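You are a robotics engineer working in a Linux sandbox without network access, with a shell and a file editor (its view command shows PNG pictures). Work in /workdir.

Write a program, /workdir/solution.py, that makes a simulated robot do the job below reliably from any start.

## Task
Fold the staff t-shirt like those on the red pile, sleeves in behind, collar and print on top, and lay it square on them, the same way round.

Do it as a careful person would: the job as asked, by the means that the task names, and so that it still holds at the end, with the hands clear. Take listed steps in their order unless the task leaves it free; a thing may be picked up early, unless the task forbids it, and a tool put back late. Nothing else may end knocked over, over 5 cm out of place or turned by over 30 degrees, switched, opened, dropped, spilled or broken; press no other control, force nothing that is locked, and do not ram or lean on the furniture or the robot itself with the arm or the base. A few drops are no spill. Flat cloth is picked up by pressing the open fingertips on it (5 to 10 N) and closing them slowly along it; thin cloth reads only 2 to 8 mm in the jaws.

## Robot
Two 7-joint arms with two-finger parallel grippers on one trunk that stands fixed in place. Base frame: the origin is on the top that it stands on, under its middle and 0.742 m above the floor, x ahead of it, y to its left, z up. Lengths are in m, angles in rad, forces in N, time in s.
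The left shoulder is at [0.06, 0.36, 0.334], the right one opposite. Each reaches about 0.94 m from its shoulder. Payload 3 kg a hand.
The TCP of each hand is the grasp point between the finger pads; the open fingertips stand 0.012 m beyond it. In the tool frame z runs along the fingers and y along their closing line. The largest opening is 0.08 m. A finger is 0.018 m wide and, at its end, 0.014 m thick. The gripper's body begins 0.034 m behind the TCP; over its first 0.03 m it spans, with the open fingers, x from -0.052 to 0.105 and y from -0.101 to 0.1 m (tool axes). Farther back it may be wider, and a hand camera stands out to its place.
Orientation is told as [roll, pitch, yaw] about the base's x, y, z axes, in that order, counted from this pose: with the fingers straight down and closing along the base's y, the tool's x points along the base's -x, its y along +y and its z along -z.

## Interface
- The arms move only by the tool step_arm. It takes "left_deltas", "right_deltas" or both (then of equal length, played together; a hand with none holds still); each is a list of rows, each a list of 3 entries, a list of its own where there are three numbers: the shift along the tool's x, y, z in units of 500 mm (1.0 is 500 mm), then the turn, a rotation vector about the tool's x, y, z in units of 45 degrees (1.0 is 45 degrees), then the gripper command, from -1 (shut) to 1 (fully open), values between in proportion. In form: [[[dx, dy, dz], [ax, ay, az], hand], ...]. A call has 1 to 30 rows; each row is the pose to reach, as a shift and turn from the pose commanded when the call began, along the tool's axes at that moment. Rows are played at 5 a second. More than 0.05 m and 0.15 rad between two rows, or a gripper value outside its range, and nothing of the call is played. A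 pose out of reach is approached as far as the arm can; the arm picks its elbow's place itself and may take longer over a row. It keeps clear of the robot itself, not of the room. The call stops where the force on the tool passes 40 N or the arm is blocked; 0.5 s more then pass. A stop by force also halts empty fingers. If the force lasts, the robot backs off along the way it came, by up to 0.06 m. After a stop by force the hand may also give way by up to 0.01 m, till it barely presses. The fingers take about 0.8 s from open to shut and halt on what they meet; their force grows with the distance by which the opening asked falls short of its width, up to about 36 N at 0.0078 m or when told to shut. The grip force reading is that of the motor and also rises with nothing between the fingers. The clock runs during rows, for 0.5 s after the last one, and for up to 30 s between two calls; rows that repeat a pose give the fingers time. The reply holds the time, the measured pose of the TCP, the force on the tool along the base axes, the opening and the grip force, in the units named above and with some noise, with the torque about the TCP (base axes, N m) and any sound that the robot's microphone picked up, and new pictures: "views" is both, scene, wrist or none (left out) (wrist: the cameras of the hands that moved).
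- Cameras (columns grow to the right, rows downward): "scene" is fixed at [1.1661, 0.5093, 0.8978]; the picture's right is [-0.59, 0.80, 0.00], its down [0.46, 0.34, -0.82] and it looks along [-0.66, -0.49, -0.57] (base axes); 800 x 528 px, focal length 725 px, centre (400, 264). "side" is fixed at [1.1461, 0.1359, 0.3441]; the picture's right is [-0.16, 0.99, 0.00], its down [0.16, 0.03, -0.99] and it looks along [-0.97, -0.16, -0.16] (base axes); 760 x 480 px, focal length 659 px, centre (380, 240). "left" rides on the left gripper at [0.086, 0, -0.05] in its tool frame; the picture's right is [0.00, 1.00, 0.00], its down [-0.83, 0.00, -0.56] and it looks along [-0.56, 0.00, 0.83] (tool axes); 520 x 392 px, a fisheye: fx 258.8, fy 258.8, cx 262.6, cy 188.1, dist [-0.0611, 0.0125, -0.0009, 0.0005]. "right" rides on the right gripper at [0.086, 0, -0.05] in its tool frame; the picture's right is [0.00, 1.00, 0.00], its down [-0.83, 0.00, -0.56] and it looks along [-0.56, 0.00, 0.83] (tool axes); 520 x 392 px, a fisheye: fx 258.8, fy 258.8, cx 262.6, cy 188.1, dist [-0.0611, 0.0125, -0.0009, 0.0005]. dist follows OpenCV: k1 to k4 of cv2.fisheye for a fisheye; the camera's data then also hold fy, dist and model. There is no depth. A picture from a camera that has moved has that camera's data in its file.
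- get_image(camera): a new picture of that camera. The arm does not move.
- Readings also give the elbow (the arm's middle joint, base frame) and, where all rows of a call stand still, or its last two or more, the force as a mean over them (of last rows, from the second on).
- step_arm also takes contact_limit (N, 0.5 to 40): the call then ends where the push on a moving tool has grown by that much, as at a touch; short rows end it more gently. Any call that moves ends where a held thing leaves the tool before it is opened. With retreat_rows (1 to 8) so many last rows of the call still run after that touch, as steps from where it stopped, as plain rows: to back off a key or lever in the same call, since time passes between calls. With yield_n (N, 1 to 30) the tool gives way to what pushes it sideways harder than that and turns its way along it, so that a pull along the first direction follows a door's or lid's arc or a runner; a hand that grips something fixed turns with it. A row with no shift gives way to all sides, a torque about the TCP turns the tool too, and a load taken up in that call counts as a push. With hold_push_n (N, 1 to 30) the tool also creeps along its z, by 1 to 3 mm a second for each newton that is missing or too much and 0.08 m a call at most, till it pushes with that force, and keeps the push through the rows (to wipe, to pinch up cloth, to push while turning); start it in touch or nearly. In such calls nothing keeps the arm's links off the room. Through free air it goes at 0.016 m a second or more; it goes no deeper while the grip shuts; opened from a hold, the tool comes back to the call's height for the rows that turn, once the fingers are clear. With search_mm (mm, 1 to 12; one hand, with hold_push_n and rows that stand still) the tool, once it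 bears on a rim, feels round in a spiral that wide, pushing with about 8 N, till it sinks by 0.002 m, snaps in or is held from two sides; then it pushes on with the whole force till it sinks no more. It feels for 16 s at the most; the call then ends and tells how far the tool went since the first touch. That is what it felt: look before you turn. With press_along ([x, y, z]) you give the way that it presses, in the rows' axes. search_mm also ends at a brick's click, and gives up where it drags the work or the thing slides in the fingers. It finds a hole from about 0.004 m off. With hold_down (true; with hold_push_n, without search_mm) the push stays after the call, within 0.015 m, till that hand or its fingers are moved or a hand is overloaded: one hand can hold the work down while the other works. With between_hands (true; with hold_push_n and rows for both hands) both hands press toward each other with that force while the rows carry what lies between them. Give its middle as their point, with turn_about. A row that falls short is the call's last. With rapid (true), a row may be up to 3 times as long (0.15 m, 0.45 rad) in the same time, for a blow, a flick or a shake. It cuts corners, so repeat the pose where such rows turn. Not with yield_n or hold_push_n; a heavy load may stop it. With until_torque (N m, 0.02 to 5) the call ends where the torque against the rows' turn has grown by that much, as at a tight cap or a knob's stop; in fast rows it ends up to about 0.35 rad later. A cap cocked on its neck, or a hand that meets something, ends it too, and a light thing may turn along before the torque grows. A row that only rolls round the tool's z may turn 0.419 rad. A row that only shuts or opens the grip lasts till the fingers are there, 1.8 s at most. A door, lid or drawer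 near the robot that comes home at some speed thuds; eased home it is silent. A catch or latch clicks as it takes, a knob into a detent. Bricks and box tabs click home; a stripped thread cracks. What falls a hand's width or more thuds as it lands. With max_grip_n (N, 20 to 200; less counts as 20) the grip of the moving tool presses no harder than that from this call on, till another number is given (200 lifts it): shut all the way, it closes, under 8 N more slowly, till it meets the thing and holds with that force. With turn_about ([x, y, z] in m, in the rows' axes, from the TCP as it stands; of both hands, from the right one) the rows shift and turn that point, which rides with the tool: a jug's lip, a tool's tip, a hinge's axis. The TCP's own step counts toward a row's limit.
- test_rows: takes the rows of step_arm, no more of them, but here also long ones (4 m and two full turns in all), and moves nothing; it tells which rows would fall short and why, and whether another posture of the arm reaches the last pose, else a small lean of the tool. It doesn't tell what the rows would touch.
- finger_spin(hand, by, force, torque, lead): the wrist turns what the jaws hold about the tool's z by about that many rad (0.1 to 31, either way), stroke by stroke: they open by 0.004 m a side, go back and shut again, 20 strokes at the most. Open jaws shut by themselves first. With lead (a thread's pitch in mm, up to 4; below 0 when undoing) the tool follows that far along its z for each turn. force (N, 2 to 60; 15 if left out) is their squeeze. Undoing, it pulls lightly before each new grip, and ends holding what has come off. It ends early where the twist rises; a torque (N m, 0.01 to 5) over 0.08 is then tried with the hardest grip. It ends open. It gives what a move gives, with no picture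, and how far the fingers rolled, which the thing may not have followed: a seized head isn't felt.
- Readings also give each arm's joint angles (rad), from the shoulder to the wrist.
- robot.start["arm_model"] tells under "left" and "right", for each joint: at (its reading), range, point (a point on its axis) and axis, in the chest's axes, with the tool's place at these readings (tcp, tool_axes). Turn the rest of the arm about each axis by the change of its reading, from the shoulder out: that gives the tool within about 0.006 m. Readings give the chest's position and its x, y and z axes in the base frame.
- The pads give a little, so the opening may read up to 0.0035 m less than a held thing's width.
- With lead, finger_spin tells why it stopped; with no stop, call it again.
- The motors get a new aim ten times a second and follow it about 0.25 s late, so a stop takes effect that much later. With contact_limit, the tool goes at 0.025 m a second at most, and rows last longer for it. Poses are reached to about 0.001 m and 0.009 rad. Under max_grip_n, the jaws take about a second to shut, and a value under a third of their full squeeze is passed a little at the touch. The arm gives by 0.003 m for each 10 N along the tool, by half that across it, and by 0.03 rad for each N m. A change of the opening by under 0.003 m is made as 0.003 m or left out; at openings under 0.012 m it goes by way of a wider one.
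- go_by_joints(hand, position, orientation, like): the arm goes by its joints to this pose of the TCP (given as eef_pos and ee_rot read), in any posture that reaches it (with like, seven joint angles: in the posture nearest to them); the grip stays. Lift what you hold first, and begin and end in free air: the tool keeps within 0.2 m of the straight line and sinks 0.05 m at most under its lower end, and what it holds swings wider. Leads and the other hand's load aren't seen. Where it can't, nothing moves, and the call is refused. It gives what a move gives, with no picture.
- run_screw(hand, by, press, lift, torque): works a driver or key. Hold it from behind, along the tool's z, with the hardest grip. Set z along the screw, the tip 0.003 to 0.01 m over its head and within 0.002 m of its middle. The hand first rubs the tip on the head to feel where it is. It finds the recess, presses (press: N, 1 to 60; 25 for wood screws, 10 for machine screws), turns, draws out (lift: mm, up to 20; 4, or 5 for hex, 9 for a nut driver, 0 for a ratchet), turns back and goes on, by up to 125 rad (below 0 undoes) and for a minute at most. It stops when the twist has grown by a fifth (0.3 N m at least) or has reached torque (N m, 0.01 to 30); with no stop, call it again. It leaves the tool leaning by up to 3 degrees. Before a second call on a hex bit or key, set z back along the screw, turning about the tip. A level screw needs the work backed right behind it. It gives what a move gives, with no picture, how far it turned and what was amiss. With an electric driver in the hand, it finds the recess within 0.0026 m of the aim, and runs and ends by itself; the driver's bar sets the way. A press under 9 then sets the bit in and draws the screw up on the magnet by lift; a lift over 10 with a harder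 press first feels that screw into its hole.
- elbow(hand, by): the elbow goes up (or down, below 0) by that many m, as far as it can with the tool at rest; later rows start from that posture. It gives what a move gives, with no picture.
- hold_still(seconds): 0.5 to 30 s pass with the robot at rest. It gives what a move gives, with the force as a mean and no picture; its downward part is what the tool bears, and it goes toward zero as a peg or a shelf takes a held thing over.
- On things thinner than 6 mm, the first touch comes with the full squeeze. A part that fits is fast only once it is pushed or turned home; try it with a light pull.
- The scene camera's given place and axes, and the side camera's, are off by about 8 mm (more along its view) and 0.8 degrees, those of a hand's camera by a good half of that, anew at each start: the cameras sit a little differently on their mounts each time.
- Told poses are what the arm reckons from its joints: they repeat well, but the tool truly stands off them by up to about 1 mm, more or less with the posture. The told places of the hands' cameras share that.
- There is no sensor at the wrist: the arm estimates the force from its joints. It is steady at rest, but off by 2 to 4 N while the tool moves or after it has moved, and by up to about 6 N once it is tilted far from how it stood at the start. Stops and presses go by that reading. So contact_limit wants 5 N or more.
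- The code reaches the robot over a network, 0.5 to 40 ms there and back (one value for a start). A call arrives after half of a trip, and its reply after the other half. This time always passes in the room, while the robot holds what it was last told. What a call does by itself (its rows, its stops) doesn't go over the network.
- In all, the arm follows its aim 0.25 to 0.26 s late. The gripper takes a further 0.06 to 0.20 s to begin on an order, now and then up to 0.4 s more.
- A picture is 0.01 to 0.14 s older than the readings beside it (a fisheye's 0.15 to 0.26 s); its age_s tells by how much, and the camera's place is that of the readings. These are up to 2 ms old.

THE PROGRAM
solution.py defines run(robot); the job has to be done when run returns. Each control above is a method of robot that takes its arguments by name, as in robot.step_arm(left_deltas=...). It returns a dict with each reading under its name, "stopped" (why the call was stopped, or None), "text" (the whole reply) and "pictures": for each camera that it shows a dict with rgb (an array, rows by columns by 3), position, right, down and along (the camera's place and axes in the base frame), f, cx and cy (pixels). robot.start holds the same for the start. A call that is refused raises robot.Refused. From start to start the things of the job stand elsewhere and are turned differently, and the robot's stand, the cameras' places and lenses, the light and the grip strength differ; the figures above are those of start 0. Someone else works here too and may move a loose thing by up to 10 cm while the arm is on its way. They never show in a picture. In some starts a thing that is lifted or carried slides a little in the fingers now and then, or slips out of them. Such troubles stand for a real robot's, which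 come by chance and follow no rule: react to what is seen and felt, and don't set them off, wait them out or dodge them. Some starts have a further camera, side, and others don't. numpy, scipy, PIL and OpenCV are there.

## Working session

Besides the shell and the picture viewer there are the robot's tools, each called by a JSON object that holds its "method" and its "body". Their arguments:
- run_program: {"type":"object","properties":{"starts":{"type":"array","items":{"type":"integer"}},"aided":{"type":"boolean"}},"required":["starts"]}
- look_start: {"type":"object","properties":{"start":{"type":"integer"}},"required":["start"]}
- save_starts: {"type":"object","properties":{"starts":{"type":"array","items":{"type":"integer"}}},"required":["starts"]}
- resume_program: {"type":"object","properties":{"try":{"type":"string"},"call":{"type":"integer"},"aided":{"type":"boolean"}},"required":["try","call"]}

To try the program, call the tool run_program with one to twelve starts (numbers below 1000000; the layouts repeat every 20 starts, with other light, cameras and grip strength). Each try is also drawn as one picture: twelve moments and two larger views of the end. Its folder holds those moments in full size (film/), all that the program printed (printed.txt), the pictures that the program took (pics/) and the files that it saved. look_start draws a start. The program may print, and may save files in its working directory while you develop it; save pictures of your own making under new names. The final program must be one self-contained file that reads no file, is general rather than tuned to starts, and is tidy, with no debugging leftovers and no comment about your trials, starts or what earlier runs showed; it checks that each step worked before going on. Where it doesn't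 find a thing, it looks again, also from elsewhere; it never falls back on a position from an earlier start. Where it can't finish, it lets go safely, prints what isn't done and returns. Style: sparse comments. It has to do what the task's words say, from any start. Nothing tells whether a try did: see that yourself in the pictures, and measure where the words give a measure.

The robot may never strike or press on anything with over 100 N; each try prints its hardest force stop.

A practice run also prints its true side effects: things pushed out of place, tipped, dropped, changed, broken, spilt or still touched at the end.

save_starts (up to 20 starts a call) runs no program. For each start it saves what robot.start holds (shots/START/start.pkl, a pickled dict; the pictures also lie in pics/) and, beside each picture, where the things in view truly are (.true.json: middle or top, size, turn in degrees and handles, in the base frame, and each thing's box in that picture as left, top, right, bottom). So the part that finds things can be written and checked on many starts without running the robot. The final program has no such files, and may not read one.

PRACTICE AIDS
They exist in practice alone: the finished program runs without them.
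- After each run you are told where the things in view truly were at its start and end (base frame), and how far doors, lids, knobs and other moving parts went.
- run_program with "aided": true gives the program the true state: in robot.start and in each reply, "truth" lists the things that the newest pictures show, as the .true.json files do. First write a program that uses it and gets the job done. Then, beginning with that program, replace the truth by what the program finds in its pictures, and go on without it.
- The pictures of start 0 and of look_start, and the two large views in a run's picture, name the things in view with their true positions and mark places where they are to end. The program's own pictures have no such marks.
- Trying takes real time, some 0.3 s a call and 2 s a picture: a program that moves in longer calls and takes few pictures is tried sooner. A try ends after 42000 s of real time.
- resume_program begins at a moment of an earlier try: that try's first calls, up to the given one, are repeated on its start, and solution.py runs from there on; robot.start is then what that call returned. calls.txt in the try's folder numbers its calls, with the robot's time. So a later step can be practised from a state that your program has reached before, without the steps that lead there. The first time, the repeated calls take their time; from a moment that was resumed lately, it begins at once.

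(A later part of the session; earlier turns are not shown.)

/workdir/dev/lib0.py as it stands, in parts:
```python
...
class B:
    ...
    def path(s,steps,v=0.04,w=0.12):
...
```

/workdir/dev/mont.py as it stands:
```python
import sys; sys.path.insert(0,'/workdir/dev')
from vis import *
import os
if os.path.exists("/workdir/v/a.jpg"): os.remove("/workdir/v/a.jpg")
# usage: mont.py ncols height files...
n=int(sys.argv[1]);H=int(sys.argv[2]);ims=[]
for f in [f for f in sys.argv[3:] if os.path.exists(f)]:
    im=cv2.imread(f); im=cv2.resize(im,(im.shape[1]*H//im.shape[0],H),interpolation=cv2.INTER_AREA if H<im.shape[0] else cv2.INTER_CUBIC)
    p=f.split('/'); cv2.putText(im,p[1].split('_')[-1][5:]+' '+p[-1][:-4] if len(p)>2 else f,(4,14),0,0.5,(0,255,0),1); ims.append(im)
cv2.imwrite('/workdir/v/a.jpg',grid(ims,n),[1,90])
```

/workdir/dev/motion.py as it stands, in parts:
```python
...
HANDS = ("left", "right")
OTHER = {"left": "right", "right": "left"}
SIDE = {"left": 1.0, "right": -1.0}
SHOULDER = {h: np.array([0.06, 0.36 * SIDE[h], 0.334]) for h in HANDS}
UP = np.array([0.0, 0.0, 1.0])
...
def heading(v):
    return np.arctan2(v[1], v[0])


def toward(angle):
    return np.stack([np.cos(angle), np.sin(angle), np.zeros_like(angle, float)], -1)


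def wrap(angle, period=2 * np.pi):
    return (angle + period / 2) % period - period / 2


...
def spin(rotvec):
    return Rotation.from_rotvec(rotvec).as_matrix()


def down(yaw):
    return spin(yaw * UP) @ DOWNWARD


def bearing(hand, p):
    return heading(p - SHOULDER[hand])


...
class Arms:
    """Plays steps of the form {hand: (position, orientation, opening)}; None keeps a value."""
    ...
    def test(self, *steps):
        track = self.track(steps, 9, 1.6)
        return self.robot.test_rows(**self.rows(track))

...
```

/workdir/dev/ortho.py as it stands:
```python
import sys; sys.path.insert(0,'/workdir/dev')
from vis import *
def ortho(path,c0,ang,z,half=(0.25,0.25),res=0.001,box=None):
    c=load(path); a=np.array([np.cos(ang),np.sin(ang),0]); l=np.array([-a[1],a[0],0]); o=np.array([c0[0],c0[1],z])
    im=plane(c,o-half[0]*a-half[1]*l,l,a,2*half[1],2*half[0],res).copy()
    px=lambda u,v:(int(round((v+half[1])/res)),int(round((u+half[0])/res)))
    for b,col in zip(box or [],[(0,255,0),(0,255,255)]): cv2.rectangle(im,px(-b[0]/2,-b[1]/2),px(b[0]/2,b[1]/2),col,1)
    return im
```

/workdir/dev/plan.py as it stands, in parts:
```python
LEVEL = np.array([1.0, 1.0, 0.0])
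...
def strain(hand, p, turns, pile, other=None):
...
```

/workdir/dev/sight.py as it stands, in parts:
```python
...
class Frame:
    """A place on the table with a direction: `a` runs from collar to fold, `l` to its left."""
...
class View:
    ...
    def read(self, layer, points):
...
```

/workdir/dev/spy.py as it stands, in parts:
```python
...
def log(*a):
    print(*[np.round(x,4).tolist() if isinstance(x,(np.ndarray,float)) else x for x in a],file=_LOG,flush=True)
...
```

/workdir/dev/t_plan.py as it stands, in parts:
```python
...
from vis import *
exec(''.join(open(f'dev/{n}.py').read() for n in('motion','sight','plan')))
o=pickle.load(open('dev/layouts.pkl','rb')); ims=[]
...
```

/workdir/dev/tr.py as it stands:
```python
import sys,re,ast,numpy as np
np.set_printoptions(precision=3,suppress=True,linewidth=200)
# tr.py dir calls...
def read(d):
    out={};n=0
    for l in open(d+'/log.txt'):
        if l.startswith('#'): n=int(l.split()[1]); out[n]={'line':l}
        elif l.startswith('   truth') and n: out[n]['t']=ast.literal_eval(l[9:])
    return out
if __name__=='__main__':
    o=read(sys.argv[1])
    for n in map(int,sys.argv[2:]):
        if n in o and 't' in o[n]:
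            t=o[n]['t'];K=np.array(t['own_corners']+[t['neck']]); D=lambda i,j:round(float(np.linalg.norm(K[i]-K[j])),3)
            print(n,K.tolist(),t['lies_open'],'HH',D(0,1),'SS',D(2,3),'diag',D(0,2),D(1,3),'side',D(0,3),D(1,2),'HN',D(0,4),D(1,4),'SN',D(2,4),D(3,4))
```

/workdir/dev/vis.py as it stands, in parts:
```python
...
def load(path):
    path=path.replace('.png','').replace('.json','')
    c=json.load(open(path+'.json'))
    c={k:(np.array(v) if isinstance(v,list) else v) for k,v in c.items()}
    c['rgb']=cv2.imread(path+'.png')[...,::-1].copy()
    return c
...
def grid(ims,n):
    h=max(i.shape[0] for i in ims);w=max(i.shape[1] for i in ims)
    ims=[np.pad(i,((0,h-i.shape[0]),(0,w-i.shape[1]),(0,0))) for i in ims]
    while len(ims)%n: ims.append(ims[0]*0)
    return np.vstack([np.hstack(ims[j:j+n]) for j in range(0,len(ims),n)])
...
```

```bash
cd /workdir && cat > dev/jl.py <<'E'
import sys,re,ast,numpy as np
for d in sys.argv[1:]:
    print(d); prev=None
    for l in open(d+'/log.txt'):
        if l.startswith('#'): h=l.split()
        elif l.startswith('   state'):
            q=[np.round(ast.literal_eval(x),1).tolist() for x in re.findall(r'\((\[.*?\])',l)]
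            if prev is None or abs(np.array(q)-prev).max()>.25: print(h[1],h[2][-14:],*[' '.join(f'{v:4.1f}' for v in a) +' |' for a in q]); prev=np.array(q)
E
python3 dev/jl.py runs/010_start12 runs/010_start19 runs/010_start14 runs/010_start17
```

```text
runs/010_start12
1 survey/look  0.2  0.1 -0.1  1.4  0.0  2.0 -0.0 |  0.5 -0.1  0.1  1.6  0.0  2.0 -0.0 |
2 ft_by_tip/look  0.1 -0.5 -0.3  2.4 -0.2  1.2 -0.2 |  0.4  0.4  0.1  1.3 -0.2  1.8 -0.6 |
3 ft_by_tip/look  0.7  0.0  0.6  2.2 -0.0  1.4  0.0 |  0.0 -0.5 -0.3  2.4 -0.2  1.2 -0.2 |
4 t_by_tip/pinch  0.9  0.4  0.2  2.6 -0.4  0.2 -1.1 |  0.0 -0.5 -0.3  2.4 -0.2  1.2 -0.2 |
7 lift_by_tip  0.2 -0.3  0.5  1.2  0.4  0.7 -0.2 |  0.0 -0.5 -0.3  2.4 -0.2  1.2 -0.2 |
8 ke_lowest/look  0.2 -0.3  0.5  1.2  0.4  0.7 -0.2 |  1.1 -1.0 -1.3  2.9  0.4  0.7 -1.9 |
9 ke_lowest/look  0.2 -0.3  0.5  1.2  0.4  0.7 -0.2 |  2.5 -1.1 -1.9  1.5  0.0  1.7 -1.9 |
10 ke_lowest/look  0.2 -0.3  0.5  1.2  0.4  0.7 -0.2 |  1.8 -0.9 -1.7  2.3  0.3  1.2 -1.9 |
11 take_lowest  0.2 -0.3  0.5  1.2  0.4  0.7 -0.2 |  2.4 -1.3 -1.7  2.4  0.6  0.6 -2.1 |
13 spread  0.4 -0.9  0.3  2.9  0.2  1.4 -0.7 |  0.9 -0.7 -0.3  1.6 -0.3  2.2 -1.1 |
15 spread  0.1  0.3  0.2  2.8 -0.2  0.1 -0.8 |  1.0 -0.6 -0.7  2.1 -0.4  1.5 -1.1 |
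17 spread  0.0 -0.5  0.3  2.9  0.2  0.8 -1.1 |  1.0  0.6 -0.8  2.0  0.6  0.8 -1.7 |
19 view_site/look -0.2 -0.4  0.6  2.2  0.4  1.6  0.5 |  1.3 -0.4 -0.9  2.1 -0.2  1.7  0.3 |
20 houlders/pinch  0.1  0.6  0.4  2.3 -0.6  0.3  0.9 |  1.2  0.3 -0.7  2.8  0.8  0.3 -0.2 |
22 halve -0.2 -0.4  0.9  1.3  0.3  2.0  2.0 |  1.7  0.1 -1.4  1.2  0.0  1.8 -0.8 |
23 halve -0.7 -0.7  1.2  1.1  0.8  2.0  2.1 |  1.5 -0.7 -0.9  1.5 -0.3  1.9 -0.6 |
25 halve -0.4 -1.0  0.9  2.7  0.7  1.3  1.1 |  0.9  0.6 -0.4  1.4  0.2  1.2 -0.7 |
26 halve -0.9 -0.7  2.3  2.3  0.6  0.7  2.0 |  0.4  0.3 -0.1  2.5  1.0  0.3 -1.8 |
runs/010_start19
1 survey/look  0.1  0.1  0.0  1.4 -0.0  2.0  0.0 |  0.3 -0.1  0.3  1.6  0.0  2.0 -0.0 |
2 ft_by_tip/look -0.1 -0.5 -0.2  2.4 -0.1  1.2 -0.2 |  0.2 -0.2  0.2  2.0  0.2  1.7  0.4 |
3 ft_by_tip/look -0.1 -0.5 -0.2  2.4 -0.1  1.2 -0.2 |  0.7  0.6  0.5  1.4 -0.3  1.5  0.2 |
4 t_by_tip/pinch -0.1 -0.5 -0.2  2.4 -0.1  1.2 -0.2 |  0.5  0.9  0.6  1.8 -0.7  0.7 -1.2 |
7 lift_by_tip -0.1 -0.5 -0.2  2.4 -0.1  1.2 -0.2 |  0.2 -0.3  0.4  1.2  0.3  0.7 -0.2 |
8 ke_lowest/look  1.0 -0.9 -1.2  2.9  0.6  0.8 -2.0 |  0.2 -0.3  0.4  1.2  0.3  0.7 -0.2 |
9 ke_lowest/look  2.5 -1.0 -2.0  1.5  0.1  1.7 -2.0 |  0.2 -0.3  0.4  1.2  0.3  0.7 -0.2 |
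10 ke_lowest/look  1.8 -0.7 -1.7  2.2  0.4  1.2 -2.1 |  0.2 -0.3  0.4  1.2  0.3  0.7 -0.2 |
11 take_lowest  2.0 -1.0 -1.5  2.6  0.9  0.8 -2.3 |  0.2 -0.3  0.4  1.2  0.3  0.7 -0.2 |
13 spread  1.5 -0.3 -1.3  1.1 -0.4  1.9 -1.8 |  0.3 -0.2  0.6  2.4  0.2  0.9 -0.3 |
15 spread  0.7 -1.0 -0.8  2.2 -0.7  1.7 -1.7 |  0.7  0.4  0.4  2.6 -0.6  0.3  0.6 |
17 spread  0.3 -1.3 -1.5  2.8 -1.1  1.6 -1.8 |  0.5 -0.3  0.7  2.6  0.3  0.8 -0.0 |
19 view_site/look  0.8 -0.1 -0.9  1.9 -0.3  1.6 -0.4 |  0.3  0.2  0.6  1.7  0.3  1.4  1.2 |
20 houlders/pinch  0.4  0.5 -0.5  2.4  0.7  0.4 -1.6 |  1.3  0.7 -0.1  2.0  0.1  0.5  1.9 |
24 halve  0.4 -0.0 -0.6  1.1 -0.0  2.0 -0.4 |  0.8  0.1  0.1  1.2 -0.1  1.5  1.0 |
25 halve  0.4  0.1 -0.6  1.1  0.0  1.5 -0.3 |  0.7  0.2 -0.0  1.1 -0.1  1.2  0.8 |
27 halve  0.1 -1.1 -0.6  2.9 -0.5  1.3 -0.2 |  0.9 -0.1  0.3  2.2  0.0  1.0  1.4 |
28 halve  0.5  0.8 -0.6  2.0  0.4  0.9 -0.6 |  0.6  0.8  0.1  1.6  0.2  0.9  0.7 |
30 view_site/look  0.7  0.0 -0.9  1.8 -0.1  1.7 -0.3 |  0.6  0.3  0.1  1.4  0.3  1.6  0.9 |
31 e_crease/pinch  1.0  0.2 -0.2  2.9  0.7  0.1 -0.1 |  0.5  0.9  0.3  1.6 -0.4  0.7 -2.0 |
35 lay_on_pile  0.7 -1.1 -0.5  2.8 -0.4  1.4  0.4 |  0.6  0.7  0.4  1.1 -0.4  1.0 -1.9 |
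36 lay_on_pile  2.1 -0.3 -1.2  1.5 -0.3  1.7 -2.0 |  0.1 -0.7  0.6  2.0  0.4  1.8  0.3 |
37 lay_on_pile  1.4  0.3 -0.9  1.2  0.2  1.8 -2.5 | -0.0 -0.8  0.6  2.0  0.4  1.8  0.6 |
39 lay_on_pile  1.3  0.7 -0.4  1.2  0.3  1.0 -2.3 |  0.0 -1.1  0.1  2.9  0.2  1.6  0.0 |
40 lay_on_pile -0.0  0.7  0.7  2.2  0.2  0.1 -2.8 | -1.0 -0.4  2.2  2.6  0.2  0.6  1.0 |
42 lay_on_pile -0.2  0.5  0.9  2.3  0.3  0.2 -2.9 | -0.7 -0.2  1.9  2.5 -0.0  0.8  1.2 |
43 y_on_pile/look  2.0 -1.7 -1.0  2.3 -1.2  2.1 -3.6 | -1.2  0.9  2.1  2.4 -0.5  1.4  1.3 |
runs/010_start14
1 survey/look  0.3  0.1 -0.2  1.4  0.0  2.0 -0.0 | -0.0 -0.1  0.5  1.6  0.0  2.0 -0.0 |
2 ft_by_tip/look  0.1 -0.5 -0.4  2.4 -0.2  1.2 -0.2 | -0.1  0.1  0.5  1.7 -0.3  1.7 -0.6 |
3 ft_by_tip/look  0.8  0.1  0.5  2.1 -0.0  1.4  0.0 | -0.4 -0.4  0.1  2.4  0.0  1.2 -0.4 |
4 t_by_tip/pinch  0.9  0.4  0.2  2.6 -0.4  0.2 -1.4 | -0.4 -0.4  0.1  2.4  0.0  1.2 -0.4 |
7 lift_by_tip  0.3 -0.3  0.4  1.2  0.3  0.7 -0.1 | -0.4 -0.4  0.1  2.4  0.0  1.2 -0.4 |
8 ke_lowest/look  0.3 -0.3  0.4  1.2  0.3  0.7 -0.1 |  0.5 -0.4 -0.6  2.8  1.1  1.2 -2.3 |
9 ke_lowest/look  0.3 -0.3  0.4  1.2  0.3  0.7 -0.1 |  0.5  0.7 -0.5  1.4  0.9  2.1 -2.6 |
10 ke_lowest/look  0.3 -0.3  0.4  1.2  0.3  0.7 -0.1 |  0.6  0.2 -0.6  2.2  1.0  1.7 -2.5 |
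11 take_lowest  0.3 -0.3  0.4  1.2  0.3  0.7 -0.1 |  0.9  0.2 -0.3  2.3  1.7  1.6 -2.5 |
13 spread  0.5 -0.8  0.1  2.9  0.1  1.5 -0.8 |  0.3 -0.7 -0.0  1.7 -0.0  2.2 -1.2 |
15 spread  0.2  0.2  0.0  2.8  0.1  0.1 -1.1 |  0.3 -0.6 -0.1  2.3 -0.1  1.5 -1.2 |
17 spread  0.2 -0.5  0.0  2.9  0.0  0.8 -1.1 |  0.4  0.4 -0.1  2.2  0.0  0.6 -1.2 |
19 view_site/look  0.1 -0.4  0.4  2.2  0.3  1.6  0.5 |  0.4 -0.4 -0.0  2.2  0.1  1.6  0.2 |
20 houlders/pinch  0.3  0.3  0.1  2.8 -0.7  0.0  1.1 | -1.2 -0.7  2.2  2.8  1.8  0.4 -0.4 |
runs/010_start17
1 survey/look -1.0  0.4  1.4  1.4 -0.3  2.0  0.3 |  0.2 -0.1  0.3  1.6  0.0  2.0 -0.0 |
2 ft_by_tip/look -2.2  1.0  2.2  2.3 -0.8  1.5  0.3 |  0.1  0.0  0.1  1.8 -0.2  1.7 -0.5 |
3 ft_by_tip/look -0.2  0.7  1.2  1.6 -0.5  1.6  0.4 | -0.2 -0.4 -0.1  2.4 -0.1  1.2 -0.3 |
4 t_by_tip/pinch -0.5  1.1  1.1  2.2 -1.4  1.0 -1.2 | -0.2 -0.4 -0.1  2.4 -0.1  1.2 -0.3 |
7 lift_by_tip -1.0  0.4  2.4  1.1 -0.9  0.8  0.4 | -0.2 -0.4 -0.1  2.4 -0.1  1.2 -0.3 |
8 ke_lowest/look -1.0  0.4  2.4  1.1 -0.9  0.8  0.4 |  0.9 -0.7 -1.0  2.9  0.8  0.9 -2.2 |
9 ke_lowest/look -1.0  0.4  2.4  1.1 -0.9  0.8  0.4 |  2.6 -0.9 -2.1  1.5  0.2  1.8 -2.1 |
10 ke_lowest/look -1.0  0.4  2.4  1.1 -0.9  0.8  0.4 |  1.9 -0.5 -1.8  2.2  0.6  1.3 -2.2 |
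11 take_lowest -1.0  0.4  2.4  1.1 -0.9  0.8  0.4 |  2.0 -0.7 -1.7  2.3  1.0  1.3 -2.2 |
13 spread -1.2  0.9  2.5  2.9 -0.6  1.2  0.5 |  0.6 -1.0 -0.3  1.9 -0.3  2.2 -1.3 |
15 spread -0.2  0.4  0.6  2.7 -1.2  0.2  0.4 |  0.7 -0.8 -0.6  2.4 -0.4  1.5 -1.3 |
17 spread -1.6  0.7  2.2  2.8 -0.7  0.9  0.0 |  0.9  0.4 -0.7  2.3  0.4  0.6 -1.8 |
19 view_site/look -1.4  0.3  2.3  2.1  0.2  1.4  1.1 |  0.7 -0.6 -0.5  2.4 -0.3  1.7  0.1 |
20 houlders/pinch -1.5 -0.3  2.6  2.6  0.7  0.3  0.2 |  0.8  0.0 -0.6  3.0  0.2  0.8  0.0 |
```

```bash
cd /workdir && cat > dev/e7.py <<'E'


def run(robot):
    import pickle,time
    rng=np.random.default_rng(int(abs(robot.start['left_eef_pos'][0])*1e4))
    arms=Arms(robot); out=[]; raw=robot._r
    for h in HANDS:
        p=np.array([0.45,0.3*SIDE[h],0.3]); b=bearing(h,p)
        arms.reading=robot.go_by_joints(hand=h,position=p.tolist(),orientation=[0,0,0],like=[-SIDE[h]*b,-0.4,0,2.5,0,1.1,-SIDE[h]*b])
        arms.aim[h]=(p,down(0),0.08)
    arms.robot=raw; t0=time.time()
    while time.time()-t0<200 and len(out)<450:
        h=HANDS[rng.integers(2)]; kind=rng.integers(4); s=SIDE[h]
        def pose(h,p):
            yaw=bearing(h,p)+SIDE[h]*rng.uniform(-2.2,1.9)
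            return p,down(yaw)@spin(np.array([0,rng.uniform(-.5,.5)*rng.integers(2),0]))
        z=[0.016,0.016,0.3][rng.integers(3)]*UP
        if kind<2: p=toward(s*rng.uniform(-0.9,0.9))*rng.uniform(.13,.32)+z
        elif kind==2: p=SHOULDER[HANDS[rng.integers(2)]]*LEVEL; p=p+toward(-np.sign(p[1])*rng.uniform(0,1.2))*rng.uniform(.14,.32)+z
        else: p=np.array([rng.uniform(.25,.55),rng.uniform(-.35,.2),0])+z
        step={h:pose(h,p),OTHER[h]:(np.array([0.45,-0.5*s,0.38]),down(0)) if kind<3 else pose(OTHER[h],p+toward(-s*rng.uniform(0,3.14))*rng.uniform(.2,.32))}
        try: text=[l for l in arms.test(step)['text'].split('\n') if 'reach' in l or 'short' in l]
        except raw.Refused as e: text=['REFUSED '+str(e)]
        out.append((kind,h,step,text))
    pickle.dump(out,open('probe.pkl','wb'))
E
cat dev/motion.py dev/sight.py dev/plan.py dev/e7.py dev/spy.py > solution.py
```

```text
(no output)
```

{"method": "run_program", "body": {"starts": [17,12,0], "aided": true}}

```text
start 17: the program ran to its end; ended at 5 s after 452 calls; force stops 0; side effects: none; picture: runs/011_start17/film.png
truly, at the start (base frame, m): staff t-shirt middle [0.3, -0.039, 0.036], its own corners (two of the hem, then the upper outer ends) [[0.377, -0.094, -0.003], [0.279, -0.046, -0.006], [0.443, 0.004, 0.004], [0.313, -0.129, -0.007]], the middle of its top edge [0.238, 0.057, -0.003], 12% lying open; folded staff t-shirt middle [0.515, -0.348, 0.021], turned 131.0 degrees; folded staff t-shirt middle [0.515, -0.34, 0.002], turned 129.0 degrees
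truly, at the end (base frame, m): staff t-shirt middle [0.3, -0.039, 0.036], its own corners (two of the hem, then the upper outer ends) [[0.377, -0.094, -0.003], [0.279, -0.046, -0.006], [0.443, 0.004, 0.004], [0.313, -0.129, -0.007]], the middle of its top edge [0.238, 0.057, -0.003], 12% lying open; folded staff t-shirt middle [0.515, -0.348, 0.021], turned 131.0 degrees; folded staff t-shirt middle [0.515, -0.34, 0.002], turned 129.0 degrees

start 12: the program ran to its end; ended at 5 s after 452 calls; force stops 0; side effects: none; picture: runs/011_start12/film.png
truly, at the start (base frame, m): staff t-shirt middle [0.333, 0.055, 0.038], its own corners (two of the hem, then the upper outer ends) [[0.25, 0.102, -0.001], [0.353, 0.065, -0.004], [0.195, -0.002, 0.006], [0.31, 0.144, -0.005]], the middle of its top edge [0.405, -0.034, -0.001], 12% lying open; folded staff t-shirt middle [0.595, -0.189, 0.024], turned 155.0 degrees; folded staff t-shirt middle [0.592, -0.182, 0.004], turned 152.0 degrees
truly, at the end (base frame, m): staff t-shirt middle [0.333, 0.055, 0.038], its own corners (two of the hem, then the upper outer ends) [[0.25, 0.102, -0.001], [0.353, 0.065, -0.004], [0.195, -0.002, 0.006], [0.31, 0.144, -0.005]], the middle of its top edge [0.405, -0.034, -0.001], 12% lying open; folded staff t-shirt middle [0.595, -0.189, 0.024], turned 155.0 degrees; folded staff t-shirt middle [0.592, -0.182, 0.004], turned 152.0 degrees

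start 0: the program ran to its end; ended at 19 s after 452 calls; force stops 0; side effects: none; picture: runs/011_start0/film.png
truly, at the start (base frame, m): staff t-shirt middle [0.36, 0.183, 0.042], its own corners (two of the hem, then the upper outer ends) [[0.391, 0.094, 0.003], [0.339, 0.189, 0.0], [0.502, 0.135, 0.01], [0.319, 0.101, -0.001]], the middle of its top edge [0.365, 0.297, 0.003], 12% lying open; folded staff t-shirt middle [0.401, -0.142, 0.028], turned 107.0 degrees; folded staff t-shirt middle [0.405, -0.135, 0.008], turned 104.0 degrees
truly, at the end (base frame, m): staff t-shirt middle [0.36, 0.183, 0.042], its own corners (two of the hem, then the upper outer ends) [[0.391, 0.094, 0.003], [0.339, 0.189, 0.0], [0.502, 0.135, 0.01], [0.319, 0.101, -0.001]], the middle of its top edge [0.365, 0.297, 0.003], 12% lying open; folded staff t-shirt middle [0.401, -0.142, 0.028], turned 107.0 degrees; folded staff t-shirt middle [0.405, -0.135, 0.008], turned 104.0 degrees
```

```bash
cd /workdir; grep -v truth runs/011_start17/log.txt | cut -c1-300; cat > dev/t_probe.py <<'E'
import glob,pickle,re,collections
exec(''.join(open(f'dev/{n}.py').read() for n in('motion','sight','plan')))
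D=sum([pickle.load(open(f,'rb')) for f in glob.glob('runs/011_*/probe.pkl')],[])
pile=Frame([5,5,-.1],0); R=[]
for kind,h,step,text in D:
    t=' '.join(text); m=re.search(r'\(row \d+: (.*?); short by ([\d.]+)',t)
    why=re.sub(r' \(1 is.*','',m[1]) if m else 'ok'
    c=max(float(strain(g,*step[g],pile,step[OTHER[g]])) for g in HANDS)
    R.append((kind,h,step,why,c,'another posture' in t,m and float(m[2])))
if __name__=='__main__':
    print(collections.Counter((r[0],r[3],r[5]) for r in R).most_common(40))
    for k in((0,1),(2,),(3,)):
        for lo,hi in((-1,0),(0,.01),(.01,.02),(.02,.04),(.04,.06),(.06,.1),(.1,.15),(.15,9)):
            S=[r for r in R if r[0] in k and lo<r[4]<=hi]; print(k,lo,hi,len(S),dict(collections.Counter(r[3][-14:] for r in S)))
E
python3 dev/t_probe.py
```

```text
# 1  t 2.7 l[0.45, 0.3, 0.3] w0.0801   
   state ([0.265, -0.433, -0.108, 2.599, -0.054, 0.976, 0.195], [1.1, 0.4, 1.2]) ([-0.166, -0.939, -0.215, 2.801, -0.182, 1.272, -0.241], [-0.1, 0.2, -0.2]) real 1.5
# 2  t 4.3 r[0.45, -0.3, 0.3] w0.0801   
   state ([0.264, -0.433, -0.106, 2.599, -0.056, 0.976, 0.197], [1.3, -0.1, 1.1]) ([0.072, -0.433, 0.08, 2.602, 0.031, 0.972, 0.131], [-0.2, 0.5, 0.2]) real 0.9
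[((np.int64(1), 'ok', False), 305), ((np.int64(0), 'ok', False), 281), ((np.int64(3), 'ok', False), 225), ((np.int64(2), 'ok', False), 205), ((np.int64(2), "the arm would meet the robot's body", False), 65), ((np.int64(2), 'joint 4 at its end', False), 20), ((np.int64(0), "the arm would meet the robot's body", True), 19), ((np.int64(3), "the arm would meet the robot's body", False), 19), ((np.int64(1), "the arm would meet the robot's body", True), 19), ((np.int64(3), 'the arm would meet the other arm', True), 17), ((np.int64(3), 'the arm is stretched', False), 15), ((np.int64(2), 'joint 4 at its end', True), 13), ((np.int64(0), 'joint 4 at its end', True), 12), ((np.int64(3), 'the arm would meet the other arm', False), 11), ((np.int64(2), 'joint 2, 4 at its end', False), 10), ((np.int64(1), 'joint 4 at its end', True), 10), ((np.int64(0), 'joint 2, 4 at its end', True), 10), ((np.int64(2), 'the arm would meet the other arm', False), 9), ((np.int64(2), "the arm would meet the robot's body", True), 9), ((np.int64(1), "the arm would meet the robot's body", False), 8), ((np.int64(1), 'joint 4 at its end', False), 7), ((np.int64(3), 'joint 2, 4 at its end', True), 7), ((np.int64(1), 'joint 2, 4 at its end', True), 6), ((np.int64(0), "the arm would meet the robot's body", False), 5), ((np.int64(0), 'joint 7 at its end', True), 5), ((np.int64(1), 'joint 2, 4 at its end', False), 5), ((np.int64(3), 'joint 2, 4 at its end', False), 5), ((np.int64(3), "the arm would meet the robot's body", True), 5), ((np.int64(1), 'joint 7 at its end', True), 3), ((np.int64(1), 'joint 2, 7 at its end', True), 3), ((np.int64(0), 'joint 2, 4 at its end', False), 3), ((np.int64(0), 'joint 4 at its end', False), 2), ((np.int64(3), 'joint 4 at its end', False), 2), ((np.int64(3), 'joint 4 at its end',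 True), 2), ((np.int64(0), 'the arm would meet the other arm', False), 1), ((np.int64(2), 'joint 7 at its end', True), 1), ((np.int64(0), 'joint 2, 7 at its end', True), 1), ((np.int64(1), 'joint 4, 7 at its end', True), 1), ((np.int64(0), 'the arm would meet the other arm', True), 1), ((np.int64(2), 'joint 7 at its end', False), 1)]
(0, 1) -1 0 414 {'ok': 388, "e robot's body": 17, ', 7 at its end': 3, 't 7 at its end': 5, ' the other arm': 1}
(0, 1) 0 0.01 57 {'ok': 52, "e robot's body": 5}
(0, 1) 0.01 0.02 48 {"e robot's body": 6, 'ok': 40, 't 7 at its end': 2}
(0, 1) 0.02 0.04 65 {'ok': 52, "e robot's body": 12, 't 4 at its end': 1}
(0, 1) 0.04 0.06 18 {'ok': 10, ', 7 at its end': 1, 't 7 at its end': 1, "e robot's body": 3, 't 4 at its end': 2, ', 4 at its end': 1}
(0, 1) 0.06 0.1 26 {' the other arm': 1, 'ok': 19, ', 4 at its end': 1, "e robot's body": 3, 't 4 at its end': 2}
(0, 1) 0.1 0.15 35 {'ok': 17, ', 4 at its end': 7, "e robot's body": 1, 't 4 at its end': 9, ', 7 at its end': 1}
(0, 1) 0.15 9 44 {'t 4 at its end': 17, "e robot's body": 4, 'ok': 8, ', 4 at its end': 15}
(2,) -1 0 112 {'ok': 104, "e robot's body": 7, 't 7 at its end': 1}
(2,) 0 0.01 23 {'ok': 23}
(2,) 0.01 0.02 22 {'ok': 18, "e robot's body": 4}
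(2,) 0.02 0.04 27 {"e robot's body": 13, 'ok': 12, ' the other arm': 2}
(2,) 0.04 0.06 19 {"e robot's body": 8, 'ok': 9, ' the other arm': 2}
(2,) 0.06 0.1 28 {'ok': 16, "e robot's body": 8, ' the other arm': 2, 't 7 at its end': 1, 't 4 at its end': 1}
(2,) 0.1 0.15 17 {'ok': 11, "e robot's body": 2, ' the other arm': 3, 'm is stretched': 1}
(2,) 0.15 9 87 {'t 4 at its end': 32, "e robot's body": 32, 'ok': 12, ', 4 at its end': 11}
(3,) -1 0 131 {'ok': 130, "e robot's body": 1}
(3,) 0 0.01 21 {'ok': 21}
(3,) 0.01 0.02 22 {'ok': 21, "e robot's body": 1}
(3,) 0.02 0.04 26 {'ok': 24, ' the other arm': 1, "e robot's body": 1}
(3,) 0.04 0.06 18 {"e robot's body": 2, ', 4 at its end': 1, 'ok': 12, ' the other arm': 3}
(3,) 0.06 0.1 23 {'m is stretched': 1, ' the other arm': 7, "e robot's body": 4, 'ok': 9, ', 4 at its end': 2}
(3,) 0.1 0.15 18 {'ok': 7, ' the other arm': 4, 'm is stretched': 4, ', 4 at its end': 1, "e robot's body": 2}
(3,) 0.15 9 49 {"e robot's body": 13, 'm is stretched': 10, ' the other arm': 13, 't 4 at its end': 4, ', 4 at its end': 8, 'ok': 1}
```

```bash
cd /workdir && python3 - <<'E'
__name__='x'
exec(open('dev/t_probe.py').read())
im=np.full((2,520,1300,3),255,np.uint8); px=lambda p:(int((0.65-p[1])*1000),int((0.45-p[0])*1000))
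for kind,h,step,why,c,alt,sh in R:
    if kind==3: continue
    p,T=step[h]; m=np.array([1,SIDE[h],1]); I=im[int(p[2]>.1)]
    col=(0,190,0) if why=='ok' else ((255,0,0) if not alt else (255,150,0)) if 'body' in why else (0,0,255) if 'other' in why else (150,150,150)
    cv2.circle(I,px(p*m),3,col,-1)
    if why!='ok' and 'joint' not in why:
        q=p-0.065*T[:,2]; cv2.line(I,px((q+.02*T[:,1])*m),px((q-.02*T[:,1])*m),col); cv2.line(I,px(p*m),px((q+.02*T[:,0])*m),col)
    if 'body' in why and c<0.012: print(h[0],(p*m).round(3),'relyaw',round(SIDE[h]*wrap(heading(T[:,1])-np.pi/2-bearing(h,p)),2),'z',(T[:,2]*m).round(2),alt,sh)
for I in im:
    for p,r in(((0,0),.05),((.06,.36),.08),((.06,-.36),.08)): cv2.circle(I,px(p),int(r*1000),(120,120,120),-1)
    for r in(.15,.2,.25): cv2.circle(I,px((0,0)),int(r*1000),(220,220,220));cv2.circle(I,px((.06,.36)),int(r*1000),(220,220,220));cv2.circle(I,px((.06,-.36)),int(r*1000),(220,220,220))
cv2.imwrite('v/a.jpg',np.vstack(im)[...,::-1],[1,92])
E
```

```text
r [ 0.315 -0.239  0.3  ] relyaw -2.17 z [ 0. -0. -1.] False 0.204
l [0.117 0.069 0.016] relyaw -2.02 z [-0.44  0.12 -0.89] True 0.139
r [ 0.213 -0.164  0.016] relyaw -2.12 z [-0.41  0.11 -0.91] True 0.214
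l [ 0.172 -0.043  0.016] relyaw -1.85 z [-0.47  0.   -0.88] True 0.189
r [0.127 0.065 0.016] relyaw 1.27 z [-0.  0. -1.] True 0.028
l [ 0.226 -0.1    0.016] relyaw -1.92 z [-0.3   0.   -0.95] True 0.197
r [ 0.233 -0.193  0.016] relyaw -2.05 z [ 0. -0. -1.] True 0.221
r [ 0.241 -0.156  0.016] relyaw -2.05 z [-0.25  0.03 -0.97] True 0.21
r [ 0.285 -0.016  0.016] relyaw -2.19 z [-0.14  0.01 -0.99] True 0.139
r [ 0.195 -0.018  0.016] relyaw -2.18 z [ 0. -0. -1.] True 0.143
l [0.132 0.053 0.016] relyaw 0.45 z [ 0.  0. -1.] True 0.025
l [0.181 0.108 0.016] relyaw -2.16 z [-0.47  0.07 -0.88] True 0.121
r [ 0.214 -0.25   0.016] relyaw -2.12 z [ 0. -0. -1.] True 0.243
r [ 0.296 -0.25   0.016] relyaw -2.12 z [-0.21  0.04 -0.98] True 0.242
l [ 0.282 -0.323  0.016] relyaw -1.96 z [-0.15  0.01 -0.99] True 0.298
l [ 0.207 -0.03   0.3  ] relyaw -2.03 z [-0.2   0.02 -0.98] True 0.135
l [0.163 0.011 0.016] relyaw -1.88 z [-0.18  0.   -0.98] True 0.162
l [ 0.114 -0.122  0.016] relyaw -1.74 z [-0.16  0.01 -0.99] True 0.233
l [0.229 0.033 0.016] relyaw -2.07 z [-0.17  0.   -0.99] True 0.139
r [ 0.214 -0.206  0.016] relyaw -2.12 z [ 0. -0. -1.] True 0.223
l [ 0.151 -0.121  0.3  ] relyaw -1.95 z [ 0.  0. -1.] True 0.182
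r [ 0.274 -0.102  0.016] relyaw -2.2 z [ 0. -0. -1.] True 0.164
r [ 0.145 -0.016  0.016] relyaw -2.11 z [-0.37  0.12 -0.92] True 0.167
r [ 0.172 -0.157  0.3  ] relyaw -1.8 z [ 0.14 -0.   -0.99] True 0.205
r [ 0.22  -0.226  0.016] relyaw -2.07 z [ 0. -0. -1.] True 0.236
l [ 0.13  -0.07   0.016] relyaw -1.84 z [-0.36  0.04 -0.93] True 0.208
l [ 0.235 -0.093  0.016] relyaw -2.05 z [-0.23  0.03 -0.97] True 0.185
l [ 0.185 -0.214  0.3  ] relyaw -1.94 z [ 0.  0. -1.] True 0.224
l [ 0.22  -0.23   0.016] relyaw -1.92 z [ 0.  0. -1.] True 0.252
l [0.139 0.07  0.016] relyaw -0.88 z [ 0.  0. -1.] True 0.01
r [0.25  0.075 0.016] relyaw 0.52 z [ 0.34 -0.17 -0.92] True 0.022
l [ 0.239 -0.05   0.3  ] relyaw -2.02 z [ 0.21 -0.01 -0.98] True 0.134
```

View /workdir/v/a.jpg

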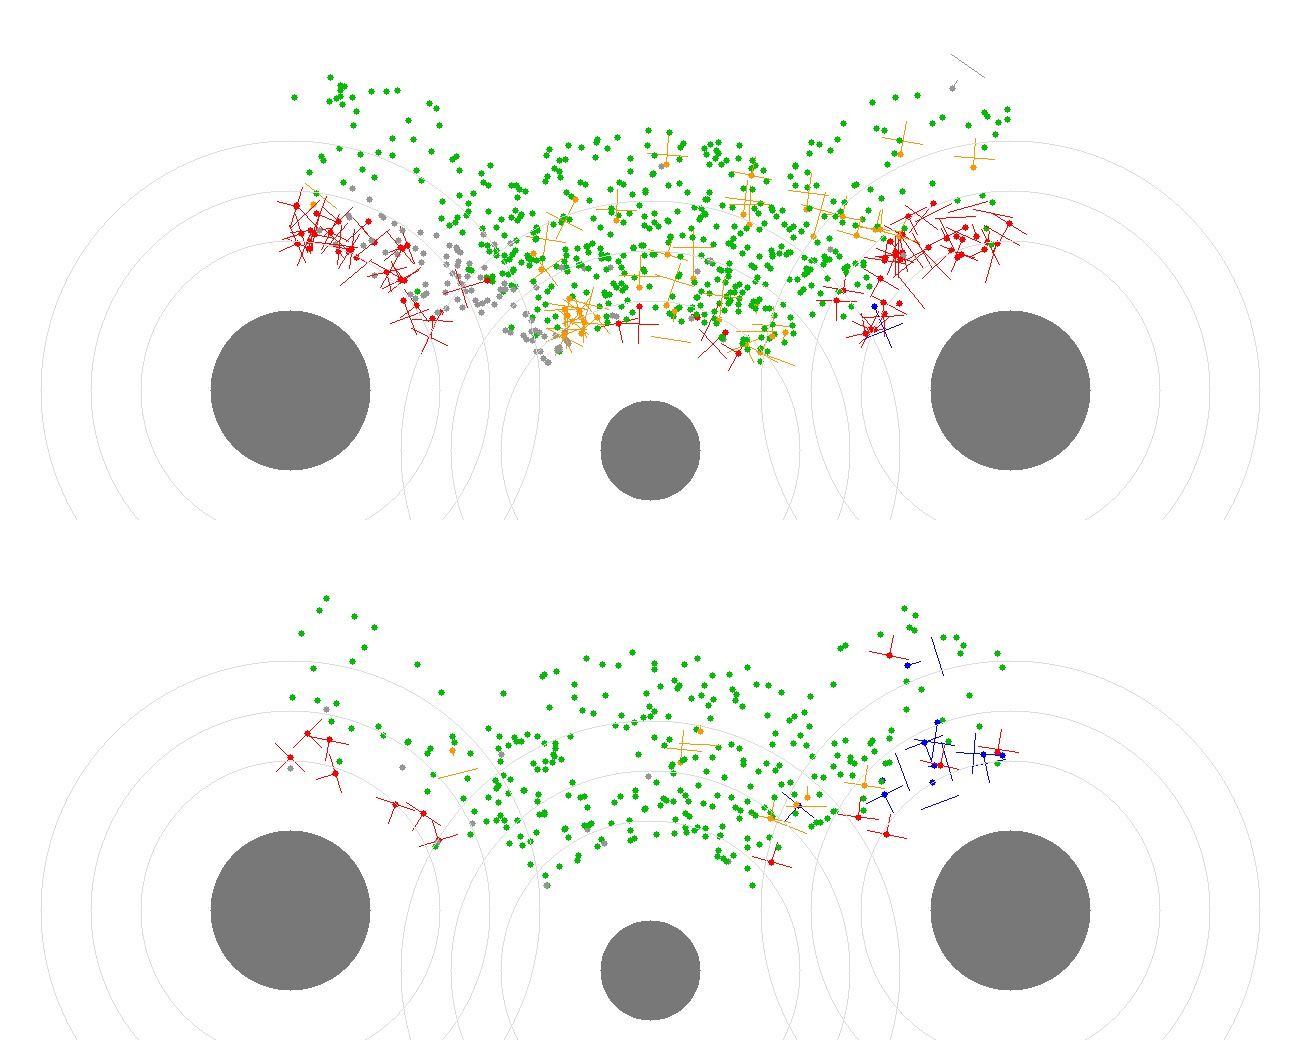

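```bash
cd /workdir
d=runs/010_start19; python3 dev/mont.py 4 392 $d/c025_left.png $d/c025_right.png $d/c037_left.png $d/c037_right.png runs/010_start0/c003_left.png runs/010_start3/c003_left.png runs/010_start13/c003_right.png runs/010_start18/c003_left.png
```

```text
(no output)
```

View /workdir/v/a.jpg

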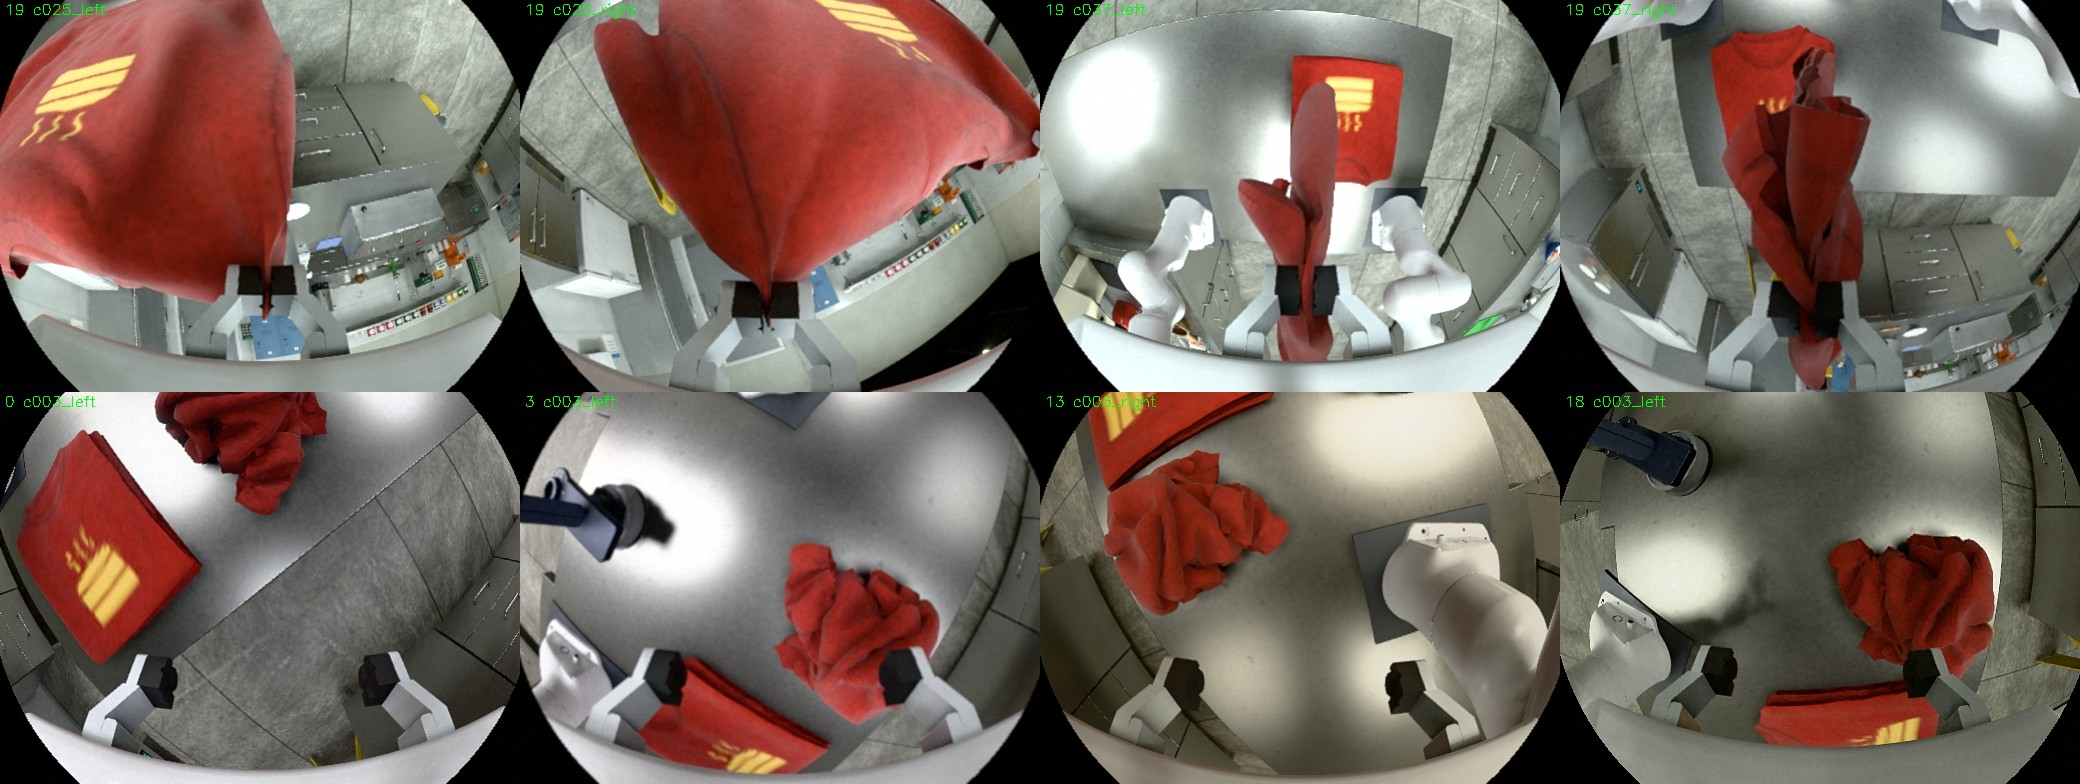

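```bash
cd /workdir && python3 - <<'E'
import sys; sys.path.insert(0,'dev')
from ortho import *
from tr import read
ims=[]
for s,n,a in((19,19,135),(9,19,155),(7,19,-10),(17,19,-14),(5,19,0),(12,19,0),(14,19,0),(19,30,172)):
    d=f'runs/010_start{s}/'; N=read(d)[n]['t']['neck']
    for h in('left','right'):
        im=ortho(d+f'c{n:03d}_{h}',N,np.radians(a),N[2],half=(.2,.3),res=.00125)[60:]; cv2.circle(im,(240,100),2,(0,255,0),-1); ims.append(im)
cv2.imwrite('v/a.jpg',grid(ims,4)[...,::-1],[1,94])
E
```

```text
(no output)
```

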